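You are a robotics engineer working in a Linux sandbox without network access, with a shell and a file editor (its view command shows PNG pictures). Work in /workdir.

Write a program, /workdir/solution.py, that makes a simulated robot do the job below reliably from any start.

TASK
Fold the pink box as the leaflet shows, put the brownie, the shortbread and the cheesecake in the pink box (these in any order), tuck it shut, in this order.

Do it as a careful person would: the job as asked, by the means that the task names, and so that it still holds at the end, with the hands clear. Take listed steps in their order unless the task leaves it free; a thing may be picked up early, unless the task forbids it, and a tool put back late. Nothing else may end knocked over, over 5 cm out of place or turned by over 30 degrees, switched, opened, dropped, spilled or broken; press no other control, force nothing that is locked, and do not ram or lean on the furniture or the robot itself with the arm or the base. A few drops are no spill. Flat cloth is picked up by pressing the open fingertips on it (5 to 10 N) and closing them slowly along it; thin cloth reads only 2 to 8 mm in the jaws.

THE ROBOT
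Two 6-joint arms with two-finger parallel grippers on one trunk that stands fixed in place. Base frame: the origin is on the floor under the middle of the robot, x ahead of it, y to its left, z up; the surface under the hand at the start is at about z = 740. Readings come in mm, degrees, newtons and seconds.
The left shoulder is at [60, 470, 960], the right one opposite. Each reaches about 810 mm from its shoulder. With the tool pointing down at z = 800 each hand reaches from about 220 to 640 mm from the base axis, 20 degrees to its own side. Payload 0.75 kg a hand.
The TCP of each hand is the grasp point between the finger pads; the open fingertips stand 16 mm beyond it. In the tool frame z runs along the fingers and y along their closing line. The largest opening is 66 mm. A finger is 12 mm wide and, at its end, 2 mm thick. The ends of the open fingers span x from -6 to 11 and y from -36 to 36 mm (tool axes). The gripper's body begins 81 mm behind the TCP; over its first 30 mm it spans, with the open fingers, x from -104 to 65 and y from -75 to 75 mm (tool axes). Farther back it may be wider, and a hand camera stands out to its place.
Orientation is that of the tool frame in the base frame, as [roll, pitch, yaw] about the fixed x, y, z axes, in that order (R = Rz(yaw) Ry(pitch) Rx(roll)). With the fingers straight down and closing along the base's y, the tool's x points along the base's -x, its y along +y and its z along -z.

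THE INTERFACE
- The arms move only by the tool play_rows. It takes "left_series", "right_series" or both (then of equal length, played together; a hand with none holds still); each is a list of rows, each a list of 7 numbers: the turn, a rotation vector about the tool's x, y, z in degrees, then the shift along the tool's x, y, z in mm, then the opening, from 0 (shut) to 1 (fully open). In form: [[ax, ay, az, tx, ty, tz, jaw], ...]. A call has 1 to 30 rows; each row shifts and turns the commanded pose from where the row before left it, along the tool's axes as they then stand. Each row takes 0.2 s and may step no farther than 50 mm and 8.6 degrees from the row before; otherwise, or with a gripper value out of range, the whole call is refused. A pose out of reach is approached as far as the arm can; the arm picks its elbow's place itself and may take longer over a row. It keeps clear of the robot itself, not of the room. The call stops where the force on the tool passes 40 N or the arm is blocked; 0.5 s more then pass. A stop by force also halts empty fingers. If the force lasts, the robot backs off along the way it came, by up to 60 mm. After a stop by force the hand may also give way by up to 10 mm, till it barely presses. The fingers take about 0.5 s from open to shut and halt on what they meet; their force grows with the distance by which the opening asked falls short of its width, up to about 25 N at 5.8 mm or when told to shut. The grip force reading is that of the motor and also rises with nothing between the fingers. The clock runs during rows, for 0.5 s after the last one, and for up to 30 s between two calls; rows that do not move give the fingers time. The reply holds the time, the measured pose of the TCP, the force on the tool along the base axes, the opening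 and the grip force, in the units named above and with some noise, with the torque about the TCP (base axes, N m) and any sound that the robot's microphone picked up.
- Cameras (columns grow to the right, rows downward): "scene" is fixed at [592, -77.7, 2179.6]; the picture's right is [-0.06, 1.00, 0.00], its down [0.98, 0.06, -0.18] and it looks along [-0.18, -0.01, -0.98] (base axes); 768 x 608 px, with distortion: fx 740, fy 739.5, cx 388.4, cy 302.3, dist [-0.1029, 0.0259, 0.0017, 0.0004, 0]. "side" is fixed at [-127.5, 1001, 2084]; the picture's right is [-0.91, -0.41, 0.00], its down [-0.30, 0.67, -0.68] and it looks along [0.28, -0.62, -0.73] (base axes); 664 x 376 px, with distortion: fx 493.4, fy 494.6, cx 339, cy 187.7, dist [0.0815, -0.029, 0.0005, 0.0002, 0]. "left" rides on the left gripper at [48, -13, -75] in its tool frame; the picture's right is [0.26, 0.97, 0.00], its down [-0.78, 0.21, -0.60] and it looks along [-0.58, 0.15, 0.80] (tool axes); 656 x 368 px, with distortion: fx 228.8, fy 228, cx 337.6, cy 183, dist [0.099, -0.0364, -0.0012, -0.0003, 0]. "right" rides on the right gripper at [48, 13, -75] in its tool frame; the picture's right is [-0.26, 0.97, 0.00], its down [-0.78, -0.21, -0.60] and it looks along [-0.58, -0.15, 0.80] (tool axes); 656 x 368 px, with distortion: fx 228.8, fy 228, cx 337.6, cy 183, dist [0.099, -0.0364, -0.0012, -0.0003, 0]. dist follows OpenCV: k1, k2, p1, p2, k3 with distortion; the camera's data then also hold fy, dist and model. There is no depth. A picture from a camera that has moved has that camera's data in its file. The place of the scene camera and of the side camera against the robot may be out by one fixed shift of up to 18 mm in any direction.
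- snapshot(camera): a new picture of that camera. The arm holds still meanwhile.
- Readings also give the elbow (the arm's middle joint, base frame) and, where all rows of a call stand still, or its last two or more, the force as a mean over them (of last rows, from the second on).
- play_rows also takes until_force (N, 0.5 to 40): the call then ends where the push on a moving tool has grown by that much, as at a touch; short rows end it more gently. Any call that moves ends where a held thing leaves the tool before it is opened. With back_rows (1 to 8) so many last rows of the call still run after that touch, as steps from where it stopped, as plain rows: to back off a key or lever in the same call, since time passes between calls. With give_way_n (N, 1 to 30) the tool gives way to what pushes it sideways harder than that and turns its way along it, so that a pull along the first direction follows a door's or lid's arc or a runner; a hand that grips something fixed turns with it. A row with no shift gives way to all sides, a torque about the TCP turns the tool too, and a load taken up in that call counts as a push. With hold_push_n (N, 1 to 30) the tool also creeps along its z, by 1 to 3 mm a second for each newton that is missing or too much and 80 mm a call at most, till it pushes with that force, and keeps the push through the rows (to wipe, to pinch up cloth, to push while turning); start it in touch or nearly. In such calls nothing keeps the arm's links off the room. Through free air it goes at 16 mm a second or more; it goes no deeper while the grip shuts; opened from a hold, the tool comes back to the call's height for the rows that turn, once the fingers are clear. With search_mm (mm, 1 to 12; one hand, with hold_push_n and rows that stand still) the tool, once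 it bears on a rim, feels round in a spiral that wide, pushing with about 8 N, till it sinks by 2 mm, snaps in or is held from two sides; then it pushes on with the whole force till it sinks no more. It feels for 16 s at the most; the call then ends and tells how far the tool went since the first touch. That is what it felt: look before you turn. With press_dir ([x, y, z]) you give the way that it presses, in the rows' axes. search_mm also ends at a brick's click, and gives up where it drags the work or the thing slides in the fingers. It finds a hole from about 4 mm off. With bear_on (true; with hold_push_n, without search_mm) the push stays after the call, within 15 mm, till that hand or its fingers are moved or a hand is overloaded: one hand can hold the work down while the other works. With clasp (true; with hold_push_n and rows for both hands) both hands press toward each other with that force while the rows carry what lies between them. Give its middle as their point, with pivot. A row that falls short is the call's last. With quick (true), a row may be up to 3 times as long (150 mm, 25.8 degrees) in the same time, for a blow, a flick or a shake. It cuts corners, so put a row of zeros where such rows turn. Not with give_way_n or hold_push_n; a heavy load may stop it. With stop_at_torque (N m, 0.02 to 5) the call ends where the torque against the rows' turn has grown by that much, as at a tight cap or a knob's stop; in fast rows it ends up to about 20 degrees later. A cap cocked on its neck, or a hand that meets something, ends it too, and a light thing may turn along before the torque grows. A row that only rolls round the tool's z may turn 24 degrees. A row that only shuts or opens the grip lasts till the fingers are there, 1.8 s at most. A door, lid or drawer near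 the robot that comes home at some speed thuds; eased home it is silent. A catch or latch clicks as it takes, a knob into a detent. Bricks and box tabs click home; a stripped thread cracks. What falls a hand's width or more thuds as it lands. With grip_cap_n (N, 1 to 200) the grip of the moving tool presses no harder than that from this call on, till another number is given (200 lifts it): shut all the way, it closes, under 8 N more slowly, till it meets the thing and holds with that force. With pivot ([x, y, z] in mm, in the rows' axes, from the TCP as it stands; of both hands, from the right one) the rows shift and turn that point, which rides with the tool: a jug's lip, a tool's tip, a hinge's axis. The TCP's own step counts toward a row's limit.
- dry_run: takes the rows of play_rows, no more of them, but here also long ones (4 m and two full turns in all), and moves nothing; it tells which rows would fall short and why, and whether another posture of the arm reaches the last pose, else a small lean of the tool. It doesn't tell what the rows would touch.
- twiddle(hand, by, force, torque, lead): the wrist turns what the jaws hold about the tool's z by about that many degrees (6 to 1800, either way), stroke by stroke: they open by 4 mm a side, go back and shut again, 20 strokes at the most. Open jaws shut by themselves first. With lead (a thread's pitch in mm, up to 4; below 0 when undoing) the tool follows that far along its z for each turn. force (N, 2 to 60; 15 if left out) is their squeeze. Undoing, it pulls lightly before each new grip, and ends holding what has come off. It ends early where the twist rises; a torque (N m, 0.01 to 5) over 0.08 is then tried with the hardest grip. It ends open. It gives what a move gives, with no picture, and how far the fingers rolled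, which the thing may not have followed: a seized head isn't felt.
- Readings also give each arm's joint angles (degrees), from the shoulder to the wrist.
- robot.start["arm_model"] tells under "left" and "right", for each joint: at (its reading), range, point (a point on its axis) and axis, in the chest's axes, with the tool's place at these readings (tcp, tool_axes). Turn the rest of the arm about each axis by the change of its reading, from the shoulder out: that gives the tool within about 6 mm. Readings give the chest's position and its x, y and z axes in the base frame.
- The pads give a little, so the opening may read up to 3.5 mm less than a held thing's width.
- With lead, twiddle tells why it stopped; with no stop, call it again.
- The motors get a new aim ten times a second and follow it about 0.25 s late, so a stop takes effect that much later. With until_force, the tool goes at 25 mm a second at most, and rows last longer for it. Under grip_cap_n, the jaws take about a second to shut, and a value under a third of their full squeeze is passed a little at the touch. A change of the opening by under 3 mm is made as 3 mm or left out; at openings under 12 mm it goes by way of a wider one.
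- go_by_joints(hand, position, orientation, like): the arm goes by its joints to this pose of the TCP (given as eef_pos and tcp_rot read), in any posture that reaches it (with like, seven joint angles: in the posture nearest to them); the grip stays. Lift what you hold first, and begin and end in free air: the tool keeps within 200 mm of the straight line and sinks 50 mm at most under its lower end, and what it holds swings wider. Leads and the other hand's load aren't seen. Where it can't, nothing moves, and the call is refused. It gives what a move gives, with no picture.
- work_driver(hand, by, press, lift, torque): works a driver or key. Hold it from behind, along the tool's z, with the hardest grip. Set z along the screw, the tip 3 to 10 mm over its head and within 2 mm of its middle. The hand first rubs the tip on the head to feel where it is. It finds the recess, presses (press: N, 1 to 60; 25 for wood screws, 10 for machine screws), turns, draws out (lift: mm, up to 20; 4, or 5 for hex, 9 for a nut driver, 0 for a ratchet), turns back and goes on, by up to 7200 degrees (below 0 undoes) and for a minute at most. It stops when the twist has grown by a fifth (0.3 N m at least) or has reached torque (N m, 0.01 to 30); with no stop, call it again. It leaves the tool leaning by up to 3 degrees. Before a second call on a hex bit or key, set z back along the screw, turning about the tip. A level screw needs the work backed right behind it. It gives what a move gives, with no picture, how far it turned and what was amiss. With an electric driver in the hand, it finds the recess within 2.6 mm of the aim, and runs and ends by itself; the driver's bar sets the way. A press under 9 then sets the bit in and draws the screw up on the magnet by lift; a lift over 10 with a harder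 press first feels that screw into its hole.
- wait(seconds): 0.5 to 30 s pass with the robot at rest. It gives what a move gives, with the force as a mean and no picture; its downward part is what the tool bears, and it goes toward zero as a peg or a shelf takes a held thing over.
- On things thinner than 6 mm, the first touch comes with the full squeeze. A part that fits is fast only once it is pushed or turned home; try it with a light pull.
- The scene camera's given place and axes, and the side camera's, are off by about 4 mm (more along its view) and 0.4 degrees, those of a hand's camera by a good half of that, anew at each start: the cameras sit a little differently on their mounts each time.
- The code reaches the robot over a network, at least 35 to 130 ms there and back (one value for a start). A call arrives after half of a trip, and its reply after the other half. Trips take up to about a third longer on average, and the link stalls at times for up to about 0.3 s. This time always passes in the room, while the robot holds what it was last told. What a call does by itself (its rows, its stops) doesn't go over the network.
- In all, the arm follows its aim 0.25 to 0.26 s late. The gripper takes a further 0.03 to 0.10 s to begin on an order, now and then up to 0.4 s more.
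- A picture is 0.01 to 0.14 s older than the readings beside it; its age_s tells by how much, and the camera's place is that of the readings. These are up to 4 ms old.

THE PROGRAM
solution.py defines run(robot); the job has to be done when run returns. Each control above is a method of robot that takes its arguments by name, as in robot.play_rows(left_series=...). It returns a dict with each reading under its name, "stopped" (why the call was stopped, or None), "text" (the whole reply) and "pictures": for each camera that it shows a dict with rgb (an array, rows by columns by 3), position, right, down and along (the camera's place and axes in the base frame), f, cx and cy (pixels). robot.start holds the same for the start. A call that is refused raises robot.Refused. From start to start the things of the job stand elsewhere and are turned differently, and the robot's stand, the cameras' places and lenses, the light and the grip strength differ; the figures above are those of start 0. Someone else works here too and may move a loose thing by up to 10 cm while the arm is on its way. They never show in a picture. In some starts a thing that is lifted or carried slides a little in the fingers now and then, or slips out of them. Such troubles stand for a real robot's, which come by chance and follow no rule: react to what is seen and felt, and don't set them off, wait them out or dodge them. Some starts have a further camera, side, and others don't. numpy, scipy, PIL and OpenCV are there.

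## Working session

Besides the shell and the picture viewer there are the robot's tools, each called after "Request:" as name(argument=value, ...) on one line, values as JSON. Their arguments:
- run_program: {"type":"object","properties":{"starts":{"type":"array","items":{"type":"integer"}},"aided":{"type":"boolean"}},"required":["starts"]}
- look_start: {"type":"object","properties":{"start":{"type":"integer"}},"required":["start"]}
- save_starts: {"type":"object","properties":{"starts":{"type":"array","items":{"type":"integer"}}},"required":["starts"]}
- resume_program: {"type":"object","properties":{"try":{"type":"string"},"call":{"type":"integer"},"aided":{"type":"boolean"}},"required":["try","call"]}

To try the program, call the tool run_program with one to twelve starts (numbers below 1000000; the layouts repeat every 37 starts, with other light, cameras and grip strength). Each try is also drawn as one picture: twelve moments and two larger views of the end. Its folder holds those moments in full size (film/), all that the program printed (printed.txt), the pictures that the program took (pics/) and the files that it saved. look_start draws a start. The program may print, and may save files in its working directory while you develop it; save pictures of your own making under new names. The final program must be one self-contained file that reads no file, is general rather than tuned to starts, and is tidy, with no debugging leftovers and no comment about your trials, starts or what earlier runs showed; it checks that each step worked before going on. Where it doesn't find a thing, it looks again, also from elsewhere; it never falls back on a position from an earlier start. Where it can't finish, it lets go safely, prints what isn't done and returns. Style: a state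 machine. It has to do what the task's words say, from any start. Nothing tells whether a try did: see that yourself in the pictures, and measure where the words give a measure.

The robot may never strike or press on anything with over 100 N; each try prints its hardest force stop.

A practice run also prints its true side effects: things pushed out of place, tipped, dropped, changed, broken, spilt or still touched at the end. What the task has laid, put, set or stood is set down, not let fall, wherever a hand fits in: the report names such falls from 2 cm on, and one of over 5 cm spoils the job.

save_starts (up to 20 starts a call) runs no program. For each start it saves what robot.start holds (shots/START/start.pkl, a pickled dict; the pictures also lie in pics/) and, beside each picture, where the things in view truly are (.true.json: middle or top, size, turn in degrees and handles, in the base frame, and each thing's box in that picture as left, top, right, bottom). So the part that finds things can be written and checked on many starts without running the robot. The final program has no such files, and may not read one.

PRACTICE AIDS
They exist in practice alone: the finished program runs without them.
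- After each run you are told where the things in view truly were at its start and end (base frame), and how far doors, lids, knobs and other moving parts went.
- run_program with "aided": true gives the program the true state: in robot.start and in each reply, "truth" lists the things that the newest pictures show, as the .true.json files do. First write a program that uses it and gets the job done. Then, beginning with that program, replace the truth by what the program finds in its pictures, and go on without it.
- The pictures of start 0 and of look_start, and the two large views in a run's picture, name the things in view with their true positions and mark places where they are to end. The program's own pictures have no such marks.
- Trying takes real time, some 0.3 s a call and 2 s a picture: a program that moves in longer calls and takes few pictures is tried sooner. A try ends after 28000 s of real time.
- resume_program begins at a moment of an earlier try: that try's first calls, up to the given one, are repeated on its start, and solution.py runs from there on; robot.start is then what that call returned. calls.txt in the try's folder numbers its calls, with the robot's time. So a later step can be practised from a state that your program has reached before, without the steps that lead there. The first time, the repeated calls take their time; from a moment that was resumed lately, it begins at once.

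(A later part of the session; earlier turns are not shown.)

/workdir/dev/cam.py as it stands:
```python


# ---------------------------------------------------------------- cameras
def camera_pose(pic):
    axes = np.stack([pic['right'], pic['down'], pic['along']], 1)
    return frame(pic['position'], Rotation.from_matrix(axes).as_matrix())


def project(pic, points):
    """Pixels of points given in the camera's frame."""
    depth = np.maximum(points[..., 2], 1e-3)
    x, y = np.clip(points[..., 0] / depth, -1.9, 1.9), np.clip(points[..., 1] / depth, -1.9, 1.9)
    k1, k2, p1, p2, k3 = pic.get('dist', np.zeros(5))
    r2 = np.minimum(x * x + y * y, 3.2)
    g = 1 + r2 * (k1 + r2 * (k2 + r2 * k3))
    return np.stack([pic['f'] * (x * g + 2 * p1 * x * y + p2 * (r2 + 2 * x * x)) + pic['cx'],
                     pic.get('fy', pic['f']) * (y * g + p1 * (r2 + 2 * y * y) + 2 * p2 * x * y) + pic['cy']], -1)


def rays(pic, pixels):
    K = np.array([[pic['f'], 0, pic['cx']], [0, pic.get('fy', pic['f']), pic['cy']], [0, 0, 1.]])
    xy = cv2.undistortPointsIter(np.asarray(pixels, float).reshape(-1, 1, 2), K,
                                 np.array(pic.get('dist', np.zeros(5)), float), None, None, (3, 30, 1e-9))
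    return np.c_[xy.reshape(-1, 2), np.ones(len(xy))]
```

View /workdir/runs/033_start23/film.png

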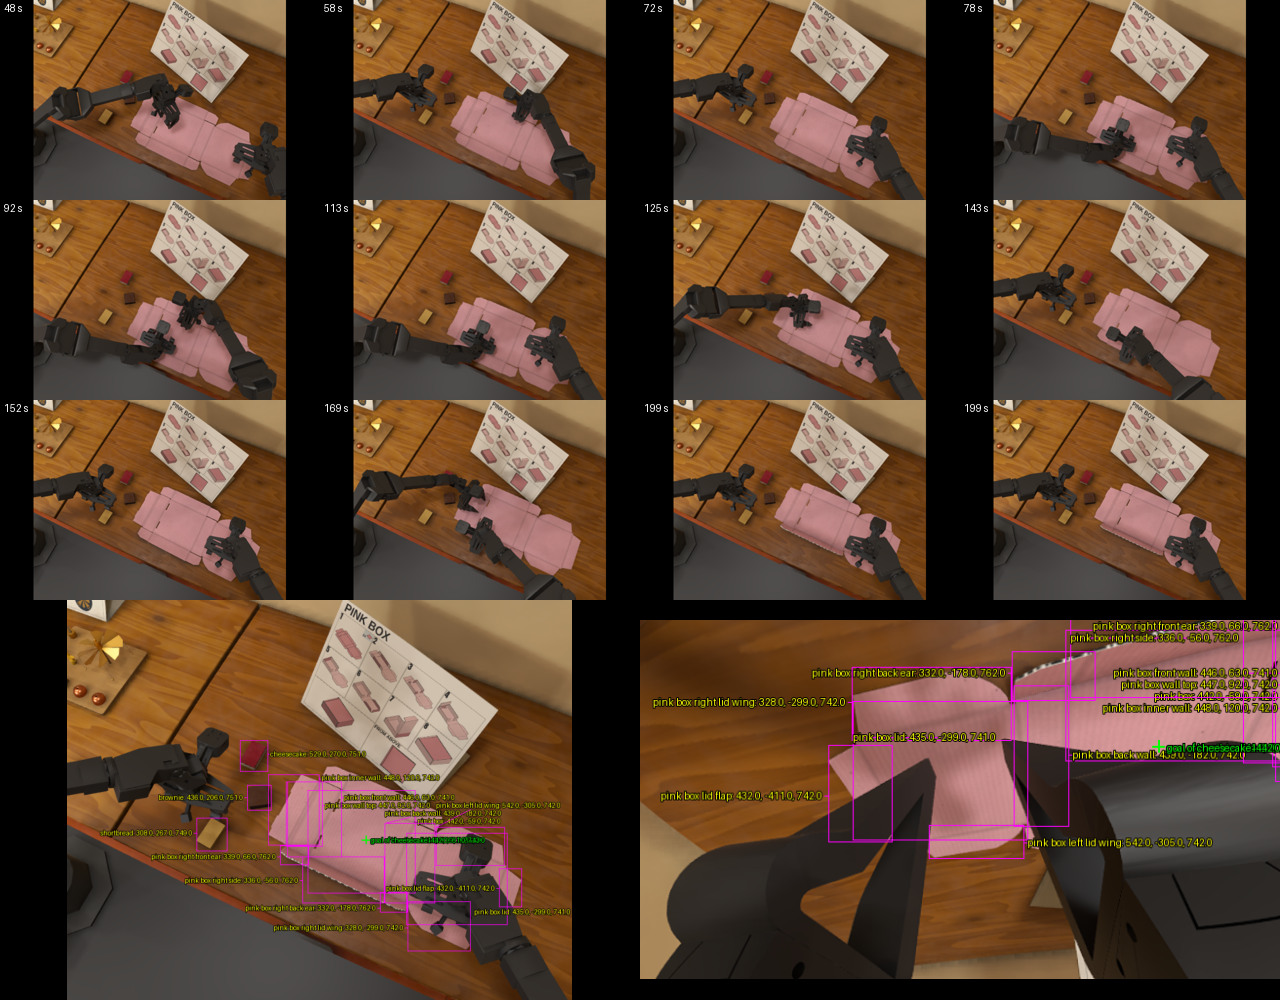

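```bash
cd /workdir; wc -l dev/*.py; cat dev/mk.sh; cat dev/base.py
```

```text
   12 dev/a1.py
   37 dev/a2.py
   15 dev/a3.py
   15 dev/a4.py
  165 dev/base.py
   67 dev/box.py
   24 dev/cam.py
   31 dev/coll.py
   40 dev/devtools.py
   10 dev/dq.py
   12 dev/dr.py
    9 dev/dy.py
   16 dev/e1.py
   19 dev/e10.py
   18 dev/e2.py
   21 dev/e3.py
   31 dev/e4.py
   20 dev/e5.py
   25 dev/e6.py
   30 dev/e7.py
   30 dev/e8.py
   20 dev/e9.py
   14 dev/f1.py
    8 dev/f2.py
   15 dev/f3.py
   70 dev/flat.py
   26 dev/geo.py
   12 dev/kin.py
   18 dev/kinlib.py
   64 dev/lib0.py
   33 dev/med.py
   33 dev/mock.py
   14 dev/mont.py
   43 dev/opt.py
   17 dev/rect.py
  127 dev/rig.py
   39 dev/s1.py
   35 dev/s2.py
   23 dev/s3.py
   18 dev/s4.py
   17 dev/top.py
   72 dev/vis0.py
   82 dev/xf.py
   14 dev/xp.py
 1461 total
#!/bin/bash
cd /workdir/dev; cat base.py cam.py rig.py box.py flat.py devtools.py "$@" > ../solution.py; python3 -m py_compile ../solution.py
import numpy as np
import cv2
from scipy.optimize import least_squares
from scipy.spatial.transform import Rotation

# ---------------------------------------------------------------- geometry
inv = np.linalg.inv
norm = np.linalg.norm
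HANDS = ('left', 'right')
X, Y, Z = np.eye(3)


def rotm(degrees):
    return Rotation.from_rotvec(np.radians(degrees)).as_matrix()


def rotvec(R):
    return np.degrees(Rotation.from_matrix(R).as_rotvec())


def cos(a):
    return np.cos(np.radians(a))


def sin(a):
    return np.sin(np.radians(a))


def heading(v):
    return np.degrees(np.arctan2(v[1], v[0]))


def wrap(a, period=360.):
    return (a + period / 2) % period - period / 2


def Ry(a):
    c, s = cos(a), sin(a)
    return np.array([[c, 0, s], [0, 1, 0], [-s, 0, c]])


def Rz(a):
    c, s = cos(a), sin(a)
    return np.array([[c, -s, 0], [s, c, 0], [0, 0, 1]])


def frame(p=(0, 0, 0), R=np.eye(3)):
    T = np.eye(4)
    T[:3, :3], T[:3, 3] = R, p
    return T


def apply(T, points):
    return np.asarray(points, float) @ T[:3, :3].T + T[:3, 3]


def twist(x):
    return frame(x[:3], rotm(x[3:]))


def untwist(T):
    return np.r_[T[:3, 3], rotvec(T[:3, :3])]


def shifted(T, d):
    return frame(d) @ T


def between(A, B, t):
    return frame(A[:3, 3] + t * (B[:3, 3] - A[:3, 3]), A[:3, :3] @ rotm(t * rotvec(A[:3, :3].T @ B[:3, :3])))


def tool(p, jaw_heading, lean_heading=0., lean=0.):
    """Fingertip pose at p. The hand camera looks toward jaw_heading (the jaws close across that),
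    and the fingers point `lean` degrees off straight down, toward lean_heading."""
    R = Rz(lean_heading) @ Ry(-lean) @ Rz(jaw_heading - lean_heading) @ np.diag([-1., 1, -1])
    return frame(p, R)


# ---------------------------------------------------------------- arms
TIP = 16.                                   # fingertips beyond the TCP
UPPER, FORE, WRIST = np.array([59.5, 0, 300.]), 300., 199.7 + TIP
Q_MIN = np.array([-175., -104, 2, -175, -105, -175])
Q_MAX = np.array([175., 70, 178, 175, 126, 175])
FRICTION = np.array([.22, .6, .48, .2, .2, .2])      # dead band of each joint, degrees
STIFFNESS = np.array([90., 280, 240, 55, 100, 20])      # N m / rad
MAX_JAW = 66.


class Arm:
    """Kinematics of one arm, with the offsets between its motors' readings and its true joints."""

    def __init__(self, name):
        self.name = name
        self.side = 1. if name == 'right' else -1.
        self.shoulder = np.array([60., -470 * self.side, 960.])
        self.offset = np.zeros(6)
        self.mount = None                   # camera in the fingertip frame
        self.given_mount = None
        self.aim = None                     # pose last commanded, in the motors' terms
        self.goal = None                    # true pose last wanted
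        self.lead = np.zeros(6)             # how far the aim runs ahead, against friction
        self.bias = np.zeros(6)
        self.jaw = 1.
        self.push = np.zeros(3)             # force that the fingertips are to press with
        self.q = None

    def fk(self, q):
        turn = Rz(self.side * q[0])
        fore = turn @ Ry(q[1] + q[2])
        R = fore @ Rz(self.side * q[3]) @ Ry(q[4]) @ Rz(self.side * q[5])
        return frame(self.shoulder + turn @ Ry(q[1]) @ UPPER + FORE * fore[:, 2] + WRIST * R[:, 2], R)

    def ik(self, T):
        w = T[:3, 3] - WRIST * T[:3, 2] - self.shoulder
        r, upper = np.hypot(w[0], w[1]), norm(UPPER)
        c = (w @ w - upper ** 2 - FORE ** 2) / (2 * upper * FORE)
        if abs(c) > 1:
            return None
        bend, crank = np.arccos(c), np.arctan2(UPPER[0], UPPER[2])
        lift = np.arctan2(r, w[2]) - np.arctan2(FORE * np.sin(bend), upper + FORE * np.cos(bend))
        q1, q2, q3 = heading(w), np.degrees(lift - crank), np.degrees(bend + crank)
        W = (Rz(q1) @ Ry(q2 + q3)).T @ T[:3, :3]
        q5 = np.degrees(np.arccos(np.clip(W[2, 2], -1, 1)))
        return np.array([self.side * q1, q2, q3, self.side * heading(W[:2, 2]), q5,
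                         self.side * heading([-W[2, 0], W[2, 1]])])

    def jacobian(self, q):
        """Fingertip millimetres per joint degree."""
        p = self.fk(q)[:3, 3]
        return np.stack([(self.fk(q + .01 * e)[:3, 3] - p) / .01 for e in np.eye(6)], 1)

    def wind_up(self, q, force):
        """Degrees by which the joints' aims must run ahead to press with this force."""
        if not np.any(force):
            return np.zeros(6)
        return np.degrees(np.degrees(self.jacobian(q).T @ force) / 1000 / STIFFNESS)

    def force_of(self, q, ahead):
        """Force that the motors add at the fingertips where their aims run this far ahead."""
        R = self.fk(q)[:3, :3]
        turns = np.stack([rotvec(self.fk(q + .01 * e)[:3, :3] @ R.T) / .01 for e in np.eye(6)], 1)
        J = np.vstack([np.degrees(self.jacobian(q)) / 1000, turns])
        return np.linalg.solve(J.T, STIFFNESS * np.radians(ahead))[:3]

    def room(self, T):
        """Degrees to the nearest joint limit or singular posture; negative where T is out of reach."""
        q = self.ik(T)
        if q is None:
            return -99.
        q = q - self.offset
        return min((q - Q_MIN).min(), (Q_MAX - q).min(), (q[2] - 20) / 2, (q[4] - 8) / 2, 130 - abs(q[3]))

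    def read(self, reply):
        R = Rotation.from_euler('xyz', reply[self.name + '_tcp_rot'], degrees=True).as_matrix()
        self.reading = frame(reply[self.name + '_eef_pos'], R) @ frame((0, 0, TIP))
        q = self.ik(self.reading)
        self.q = np.delete(np.array(reply[self.name + '_joint angles'], float), 2) if q is None else q
        self.width = reply[self.name + '_grip_width']
        self.force = np.array(reply[self.name + '_force'], float)
        self.torque = np.array(reply[self.name + '_ft_torque'], float)

    @property
    def pose(self):
        return self.fk(self.q + self.offset)
```

```bash
cd /workdir; cat dev/rig.py dev/cam.py
```

```text
class Trouble(Exception):
    """A step could not be done."""


class Rig:
    """Moves both arms through true fingertip poses, and takes pictures."""

    def __init__(self, robot):
        self.robot = robot
        self.arms = {name: Arm(name) for name in HANDS}
        self.left, self.right = self.arms['left'], self.arms['right']
        self.take(robot.start)
        for arm in self.arms.values():
            arm.aim, arm.goal, arm.jaw = arm.reading, arm.pose, min(1., arm.width / MAX_JAW)
            if arm.name in robot.start.get('pictures', {}):
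                arm.mount = arm.given_mount = inv(arm.reading) @ camera_pose(robot.start['pictures'][arm.name])

    def take(self, reply):
        self.reply = reply
        for arm in self.arms.values():
            arm.read(reply)

    def picture(self, camera):
        return self.robot.snapshot(camera=camera)['pictures'][camera]

    @staticmethod
    def sampled(arm, way, step, turn):
        """The way cut into short steps. Its points are poses, or (pose, opening) or (pose, opening, force)."""
        A, jaw_a, push_a, out = arm.goal, arm.jaw, arm.push, []
        for point in way:
            B, jaw_b, push_b = ((point if isinstance(point, tuple) else (point,)) + (None, None))[:3]
            jaw_b = jaw_a if jaw_b is None else jaw_b
            push_b = np.zeros(3) if push_b is None else np.asarray(push_b, float)
            tcp = frame((0, 0, -TIP))
            far = max(norm((B - A)[:3, 3]), norm(((B - A) @ tcp)[:3, 3]), norm(push_b - push_a))
            n = int(max(1, np.ceil(far / step - 1e-6), np.ceil(norm(rotvec(A[:3, :3].T @ B[:3, :3])) / turn - 1e-6)))
            out += [(between(A, B, t), jaw_a + (jaw_b - jaw_a) * t, push_a + (push_b - push_a) * t)
                    for t in np.arange(1, n + 1) / n]
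            A, jaw_a, push_a = B, jaw_b, push_b
        return out

    @staticmethod
    def aims(arm, path):
        """Motor aims for the path: each joint's aim leads by its dead band in the way it moves."""
        q_was, lead, out = arm.ik(arm.goal), arm.lead, []
        for T, jaw, push in path:
            q = arm.ik(T)
            if q is None or (q - arm.offset > Q_MAX - 1).any() or (q - arm.offset < Q_MIN + 1).any():
                raise Trouble('the %s arm cannot reach %s' % (arm.name, np.round(T[:3, 3])))
            lead = np.clip(lead + 4 * (q - q_was), -FRICTION, FRICTION)
            firm = np.clip((-push[2] - 8) / 10, 0, 1)
            force = push - firm * arm.force_of(q, lead)[2] * Z if firm else push
            out.append((arm.fk(q - arm.offset + arm.bias + lead + arm.wind_up(q, force)), jaw, T, lead, push))
            q_was = q
        return out

    def play(self, plans, **options):
        """Sends the aims as rows. False if a call was stopped."""
        count = max(len(plan) for plan in plans.values())
        steps = {arm: [] for arm in plans}
        was = {arm: arm.aim for arm in plans}
        for i in range(count):
            now = {arm: plan[min(i, len(plan) - 1)] for arm, plan in plans.items()}
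            size = max(np.max(norm(self.row(was[arm], now[arm][0], 0)[:6].reshape(2, 3), axis=1) / (8.4, 48))
                       for arm in plans)
            n = max(1, int(np.ceil(size)))
            for arm in plans:
                steps[arm] += [(between(was[arm], now[arm][0], k / n),) + now[arm][1:] for k in range(1, n + 1)]
                was[arm] = now[arm][0]
        total = len(next(iter(steps.values())))
        for i in range(0, total, 30):
            series = {}
            for arm, plan in steps.items():
                rows = series[arm.name + '_series'] = []
                for aim, arm.jaw, arm.goal, arm.lead, arm.push in plan[i:i + 30]:
                    rows.append(self.row(arm.aim, aim, arm.jaw).tolist())
                    arm.aim = aim
            self.take(self.robot.play_rows(**series, **options))
            if self.reply['stopped'] or 'out of reach' in self.reply['text']:
                self.lost(plans)
                return False
        return True

    def lost(self, arms):
        print('   STOP', self.reply['stopped'], [l for l in self.reply['text'].split('\n') if 'reach' in l])
        for arm in arms:
            arm.aim, arm.goal, arm.lead, arm.push = arm.reading, arm.pose, np.zeros(6), np.zeros(3)

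    @staticmethod
    def row(A, B, jaw):
        tcp = frame((0, 0, -TIP))
        D = inv(A @ tcp) @ B @ tcp
        return np.r_[rotvec(D[:3, :3]), D[:3, 3], np.clip(jaw, 0, 1)]

    def move(self, ways, step=32., turn=7., rest=0, **options):
        """Each arm follows its way; `step` and `turn` are the most per row."""
        plans = {}
        for arm, way in ways.items():
            path = self.sampled(arm, way, step, turn)
            plans[arm] = self.aims(arm, path + path[-1:] * rest)
        return self.play(plans, **options)

    def travel(self, ways, **options):
        """A move that ends in free air; what it misses its goal by corrects the later aims."""
        done = self.move(ways, **options)
        if done:
            for arm in ways:
                arm.bias = arm.bias + .5 * np.clip(arm.ik(arm.goal) - arm.offset - arm.q, -1.5, 1.5)
        return done

    def settle(self, *arms, within=1., tries=3):
        """Takes up what is left between goal and true pose, in free air."""
        for _ in range(tries):
            plans = {}
            for arm in arms:
                if norm((arm.goal - arm.pose)[:3, 3]) > within:
                    wanted = arm.ik(arm.goal) - arm.offset
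                    miss = wanted - arm.q
                    same = (miss * arm.lead > 0) & (abs(arm.lead) > .8 * FRICTION)
                    lead = np.where(abs(miss) > .07, np.sign(miss) * FRICTION * .85, arm.lead * .7)
                    arm.bias = arm.bias + np.where(same, .6, .25) * np.clip(miss, -1, 1)
                    plans[arm] = [(arm.fk(wanted + arm.bias + lead), arm.jaw, arm.goal, lead, arm.push)] * 2
            if not plans:
                return
            self.play(plans)


# ---------------------------------------------------------------- cameras
def camera_pose(pic):
    axes = np.stack([pic['right'], pic['down'], pic['along']], 1)
    return frame(pic['position'], Rotation.from_matrix(axes).as_matrix())


def project(pic, points):
    """Pixels of points given in the camera's frame."""
    depth = np.maximum(points[..., 2], 1e-3)
    x, y = np.clip(points[..., 0] / depth, -1.9, 1.9), np.clip(points[..., 1] / depth, -1.9, 1.9)
    k1, k2, p1, p2, k3 = pic.get('dist', np.zeros(5))
    r2 = np.minimum(x * x + y * y, 3.2)
    g = 1 + r2 * (k1 + r2 * (k2 + r2 * k3))
    return np.stack([pic['f'] * (x * g + 2 * p1 * x * y + p2 * (r2 + 2 * x * x)) + pic['cx'],
                     pic.get('fy', pic['f']) * (y * g + p1 * (r2 + 2 * y * y) + 2 * p2 * x * y) + pic['cy']], -1)


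def rays(pic, pixels):
    K = np.array([[pic['f'], 0, pic['cx']], [0, pic.get('fy', pic['f']), pic['cy']], [0, 0, 1.]])
    xy = cv2.undistortPointsIter(np.asarray(pixels, float).reshape(-1, 1, 2), K,
                                 np.array(pic.get('dist', np.zeros(5)), float), None, None, (3, 30, 1e-9))
    return np.c_[xy.reshape(-1, 2), np.ones(len(xy))]
```

```bash
cd /workdir; cat dev/box.py dev/xp.py dev/xf.py dev/f3.py
```

```text
# ---------------------------------------------------------------- the box
# Box frame: origin under the middle of the base, u (x) toward the front wall, v (y) across, z up.
TABLE = 740.
CARD = 3.


def mirrored(half):
    return half + [(u, -v) for u, v in half[::-1]]


class Panel:
    """A flat piece of the blank. It turns up about a crease through `pivot`, from which it lies toward `out`."""

    def __init__(self, parent, pivot, out, outline):
        self.parent, self.pivot, self.out = parent, np.r_[pivot, CARD / 2], np.r_[out, 0.]
        self.outline = np.array(outline, float)
        if cv2.contourArea(self.outline.astype(np.float32), True) < 0:
            self.outline = self.outline[::-1]

    def hinge(self, angle):
        return frame(self.pivot) @ frame(R=rotm(angle * np.cross(self.out, Z))) @ frame(-self.pivot)


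def blank():
    panels = {
        'base': Panel(None, (0, 0), (0, 0), mirrored([(96.6, 91.5), (-96.6, 91.5)])),
        'front': Panel('base', (96.6, 0), (1, 0), mirrored([(147.7, 92), (96.6, 92)])),
        'rim': Panel('front', (147.7, 0), (1, 0), mirrored([(154.4, 88.5), (147.7, 88.5)])),
        'inner': Panel('rim', (154.4, 0), (1, 0), mirrored([(203.3, 32.5), (206.3, 34.5), (206.3, 66), (203.3, 68),
                                                            (203.3, 86), (154.4, 88.5)])),
        'back': Panel('base', (-96.6, 0), (-1, 0), mirrored([(-96.6, 92), (-147.7, 92)])),
        'lid': Panel('back', (-147.7, 0), (-1, 0), mirrored([(-147.7, 87.2), (-331, 87.2)])),
        'flap': Panel('lid', (-331, 0), (-1, 0), mirrored([(-331, 83), (-374.5, 70.5)]))}
    for name, s in (('far', -1), ('near', 1)):
        panels[name + ' side'] = Panel('base', (0, 91.5 * s), (0, s), np.array(
            [(93.2, 91.5), (93.2, 142.7), (-93.2, 142.7), (-93.2, 91.5)]) * (1, s))
        panels[name + ' wing'] = Panel('lid', (0, 87.2 * s), (0, s), np.array(
            [(-155, 87.2), (-156, 95), (-162, 105), (-178, 118), (-202, 130.5), (-308, 130.5), (-325, 87.2)]) * (1, s))
        for end, t in (('front', 1), ('back', -1)):
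            panels['%s %s ear' % (name, end)] = Panel(name + ' side', (93.2 * t, 0), (t, 0), np.array(
                [(93.2, 94.5), (152.3, 94.5), (152.3, 131), (132.5, 141), (93.2, 141)]) * (t, s))
    return panels


PANELS = blank()


def unfolded(angles):
    """Where each panel lies in the box frame, for these crease angles."""
    poses = {}
    for name, panel in PANELS.items():
        poses[name] = poses[panel.parent] @ panel.hinge(angles.get(name, 0.)) if panel.parent else np.eye(4)
    return poses


# ---------------------------------------------------------------- hand poses at the box
CHISEL = (-2., 10.3)                        # a fingertip's edge, along the tool's x


def hand(p, looks, lean=0., roll=0., y=0.):
    """Pose with the lowest fingertip corner at p. The camera looks toward the heading `looks`; the fingers point
    `lean` degrees toward that heading and `roll` degrees to its left; the finger is `y` left of the middle."""
    R = Rz(looks) @ rotm([roll, 0, 0]) @ Ry(-lean) @ np.diag([-1., 1, -1])
    x = np.interp(lean, (-4, 4), CHISEL)
    return frame(p, R) @ frame((-x, -y, 0))
def begin(robot, ck):
    global rb, g, L, R, B
    rb = Spy(robot); g = Rig(rb); rb.rig = g; L, R = g.left, g.right
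    B = restore('/workdir/runs/'+ck, rb, g)
    return rb
def bt(p, jh, lh=0., lean=0., at=(4, 0, 0)):
    return B @ tool(p, jh, lh, lean) @ frame(-np.array(at, float))
def where(a, at=(4, 0, 0)): return apply(inv(B) @ a.pose, at)
def rep(tag, a=None, at=(4, 0, 0)):
    print(rb.n, tag, '' if a is None else '%s want %s F %s w %.1f' % (where(a, at), apply(inv(B)@a.goal, at), B[:3, :3].T@a.force, a.width), angles(rb.truth))
def F(u, v, z): return B[:3, :3] @ np.array([u, v, z], float)
def ang(n='LS'):
    for t in rb.truth:
        if 'now' in t and SHORT[t['name'][9:]] == n: return t['now']
TN = {'far side':'LS','near side':'RS','front':'FW','rim':'WT','inner':'IW','back':'BW','lid':'LID','flap':'FL','far wing':'LW','near wing':'RW','far front ear':'lf','far back ear':'lb','near front ear':'rf','near back ear':'rb'}
def tang(name): return ang(TN[name]) or 0.
def tbox():
    t = [t for t in rb.truth if t['name'] == 'pink box'][0]
    return frame([*t['centre'][:2], 740], Rz(t['yaw']-90))
def lift_off(*arms, up=80):
    g.move({a: [a.goal, shifted(a.goal, [0, 0, 10])] for a in arms}, step=7)
    g.move({a: [shifted(a.goal, [0, 0, up])] for a in arms})
class Crease:
    def __init__(s, name, along, ls, beta, w=None, roll=8):
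        p = PANELS[name]; s.name = name; s.n = -p.out; s.w = w or ((p.outline-p.pivot[:2])@p.out[:2]).max()
        s.h = p.pivot*[1, 1, 0]+along*np.array([abs(s.n[1]), abs(s.n[0]), 0]); s.ls = ls; s.beta = beta; s.roll = roll
        s.looks = heading(s.n)-90*ls
    def pose(s, d, z, jaw=1.): return B @ hand(s.h-s.n*d+Z*z, s.looks, s.beta, s.roll*s.ls, -s.ls*33*jaw)
    def force(s, a, rad, tan): return B[:3, :3] @ (s.n*(rad*cos(a)+tan*sin(a))+Z*(-rad*sin(a)+tan*cos(a)))
    def edge(s, a, rad=5., tan=2.): return (s.pose(s.w*cos(a), s.w*sin(a)), 1, s.force(a, rad, tan))
    def arc(s, a, r, tan=3.5, jaw=1.): return (s.pose(r*cos(a)+1.5*sin(a), 1.5+r*sin(a), jaw), jaw, s.force(a, 0, tan))
    def at(s, arm):
        p = apply(inv(B)@arm.pose, [np.interp(s.beta, (-4, 4), CHISEL), -s.ls*arm.width/2, 0])-s.h
        return np.array([-p@s.n, p[2]])
def retruth(pic=True):
    global B
    if pic: g.picture('scene')
    T = {t['name']: t for t in rb.truth}; t = T['pink box']; c = np.array(t['centre'][:2], float); a = t['yaw']-90
    if 'pink box lid' in T and abs(T['pink box lid'].get('now', 0)) < 2 and abs(T.get('pink box back wall', {}).get('now', 0)) < 2: a = a+wrap(heading(c-T['pink box lid']['centre'][:2])-a)/2
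    B = frame([c[0]+1.5, c[1]-.5, 740], Rz(a))
def std(x, y): return frame([x, y, 740], Rz(90))
def planar(T): return frame([T[0, 3], T[1, 3], 740], Rz(heading(T[:, 0])))
def hold(H, uv, looks, lean, to=None, force=22, z=3, jaw=1., up=70):
    global B
    h0 = hand([*uv, z], looks, lean); T = lambda h, B_: shifted(B_@h0, [0, 0, h]); tip = np.r_[CHISEL[1], 0, 0]
    g.travel({H: [(T(up, B), jaw), T(12, B)]})
    g.move({H: [T(1, B), (T(0, B), jaw, (0, 0, -9))]}, step=4)
    def flat(): return frame(np.r_[apply(H.pose, tip)[:2], 740], Rz(heading(H.pose[:, 1])))
    rel = inv(flat())@B; aim = B
    if to is not None:
        aim = to
        for k in range(3):
            d = apply(to, [*uv, 0])-apply(B, [*uv, 0]); f = 4*d/max(norm(d), 10)-9*Z
            g.move({H: [(H.goal, jaw, f), (T(0, aim), jaw, f)]}, step=12, turn=2); B = flat()@rel
            e = untwist(inv(B)@to); print('  drag left', e[[0, 1, 5]], angles(rb.truth).split('|')[1], B[:2, 3])
            if norm(e[:2]) < 5 and abs(e[5]) < 1.5: break
            aim = to@inv(B)@aim
    g.move({H: [(T(0, B), jaw, (0, 0, -force))]}, step=4); B = flat()@rel
def prise(A, name, along, ls, beta, top=30, cap=12, press=25, bias=6., w=None, turn=4):
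    c = Crease(name, along, ls, beta, w); span = min(62, c.w+9); j = span/66
    def P(roll, out=0., z=0.): return B @ hand(c.h-c.n*(c.w+out)+Z*z, c.looks, beta, roll*ls, -ls*span/2)
    def Q(roll, z=0.): return B @ hand(c.h+c.n*(span-c.w+3)+Z*(3+z), c.looks, beta, roll*ls, ls*span/2)
    g.travel({A: [(P(6, 8, 70), j), P(6, 8, 12)]})
    g.move({A: [P(6, 8, 1), (P(6, 8), j, (0, 0, -3)), (P(6, -3), j, c.force(0, 3, -3)), (Q(3.3), j, c.force(0, 3, -6)), (Q(3.3), j, c.force(0, 3, -press))]}, step=4)
    f = c.force(0, bias, -press)
    g.move({A: [(Q(3.3), 0, f)]*3+[(Q(r), 0, f) for r in np.arange(3, -1, -.25)]}, step=50, grip_cap_n=cap); w0 = A.width
    g.move({A: [(Q(-top), max(0, w0-10)/66, f)]}, turn=turn)
    print(name, 'prise w', w0, A.width, g.reply[A.name+'_gripper_force'], 'ang', tang(name), 'F', B[:3, :3].T@A.force)
    g.move({A: [(Q(-top), None, (0, 0, -6)), (Q(-top), 1, (0, 0, -3)), (Q(-top), 1, (0, 0, -3)), (Q(-top, 6), 1), Q(-top/2, 50)]}, step=12); rep('prised')
def push_over(A, name, along, ls, beta, top, a0=10., roll=10, pre=7., wait=10, log=True):
    c = Crease(name, along, ls, beta, roll=roll); w = c.w; phi = roll+6; r = w-13
    g.travel({A: [(c.pose(w+7, 70), 1.), c.pose(w+7, 12)]})
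    g.move({A: [c.pose(w+7, 1), (c.pose(w-2, 1), 1, c.force(0, pre, 0))]}, step=4); print(' in', c.at(A), tang(name), end='; ')
    def pt(a):
        j = np.interp(a, (25, 60), (1, .5))
        if a >= 90-phi: return c.arc(a, r, 4.5, j)
        m = min((w*sin(a)-1)/cos(phi), 13)
        return (c.pose(w*cos(a)-m*sin(phi)+1, w*sin(a)-m*cos(phi), j), j, c.force(a, np.interp(a, (20, 60), (pre, 2)), 3.2))
    way = [pt(a) for a in np.arange(a0+4, top+1, 4)]
    for part in ((way[:4], way[4:9], way[9:16], way[16:]) if log else (way,)):
        g.move({A: part}, step=10); print(c.at(A), tang(name), end='; ')
    g.take(rb.wait(seconds=wait)); print(' held', tang(name))
    g.move({A: [c.arc(a, r, 0, .5) for a in range(int(top)-10, 60, -10)]+[c.pose(18, 70, .5)]}, step=14); rep('rest')
def home(*arms):
    g.travel({a: [shifted(a.goal, [0, 0, max(0, 850-a.goal[2, 3])]), tool([330, -250*a.side, 900], 0)] for a in arms})
def ear(A, name, top=140, r=42, z=30, looks=None, lean=0, lh=0, wait=10):
    p = PANELS[name]; t = p.out[0]; sd = -1 if 'far' in name else 1
    wall = 80.; v0 = sd*(91.5+(z+8)*cos(wall)); piv = np.array([93.2*t, v0, 0])
    def P(a, dz=0., gap=0.): 
        e = np.array([t*cos(a), -sd*sin(a), 0]); nrm = np.array([t*sin(a), sd*cos(a), 0])
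        return B @ tool(piv+e*r+nrm*(6+gap)+Z*(z+dz), looks, lh, lean) @ frame((-4, 0, 0))
    g.travel({A: [(P(0, 70, 16), 0.), P(0, 0, 16)]})
    for part in (range(0, 46, 9), range(54, 91, 9), range(99, top+1, 9)):
        g.move({A: [P(a) for a in part]}, step=12); print(name, where(A), tang(name), tang(name.split()[0]+' side'), end='; ')
    g.take(rb.wait(seconds=wait))
    g.move({A: [P(a) for a in range(top-10, 60, -10)]+[P(60, 70)]}, step=14); rep('rest')
def run(robot):
    global B
    begin(robot, '022_start23/ck_cal.pkl')
    retruth()
    prise(R, 'far side', -50, 1, 14); home(R); retruth()
    hold(L, (45, 18), -91, 38, std(362, -59)); rep('held')
    push_over(R, 'far side', 0, 1, 27, 145)
    home(R); lift_off(L); home(L); retruth()
    hold(L, (45, -10), -165, 35, std(425, -59), force=9); lift_off(L); home(L); retruth(); rep('dragged')
    prise(R, 'near side', 0, -1, 12, top=28); home(R); retruth()
    hold(L, (113, -19), -183, 43, std(440, -59)); rep('held')
    push_over(R, 'near side', 69, -1, 20, 145)
    home(R); lift_off(L); home(L); retruth()
    rep('end')
    checkpoint('a', rb, g, B); rb.dump()
```

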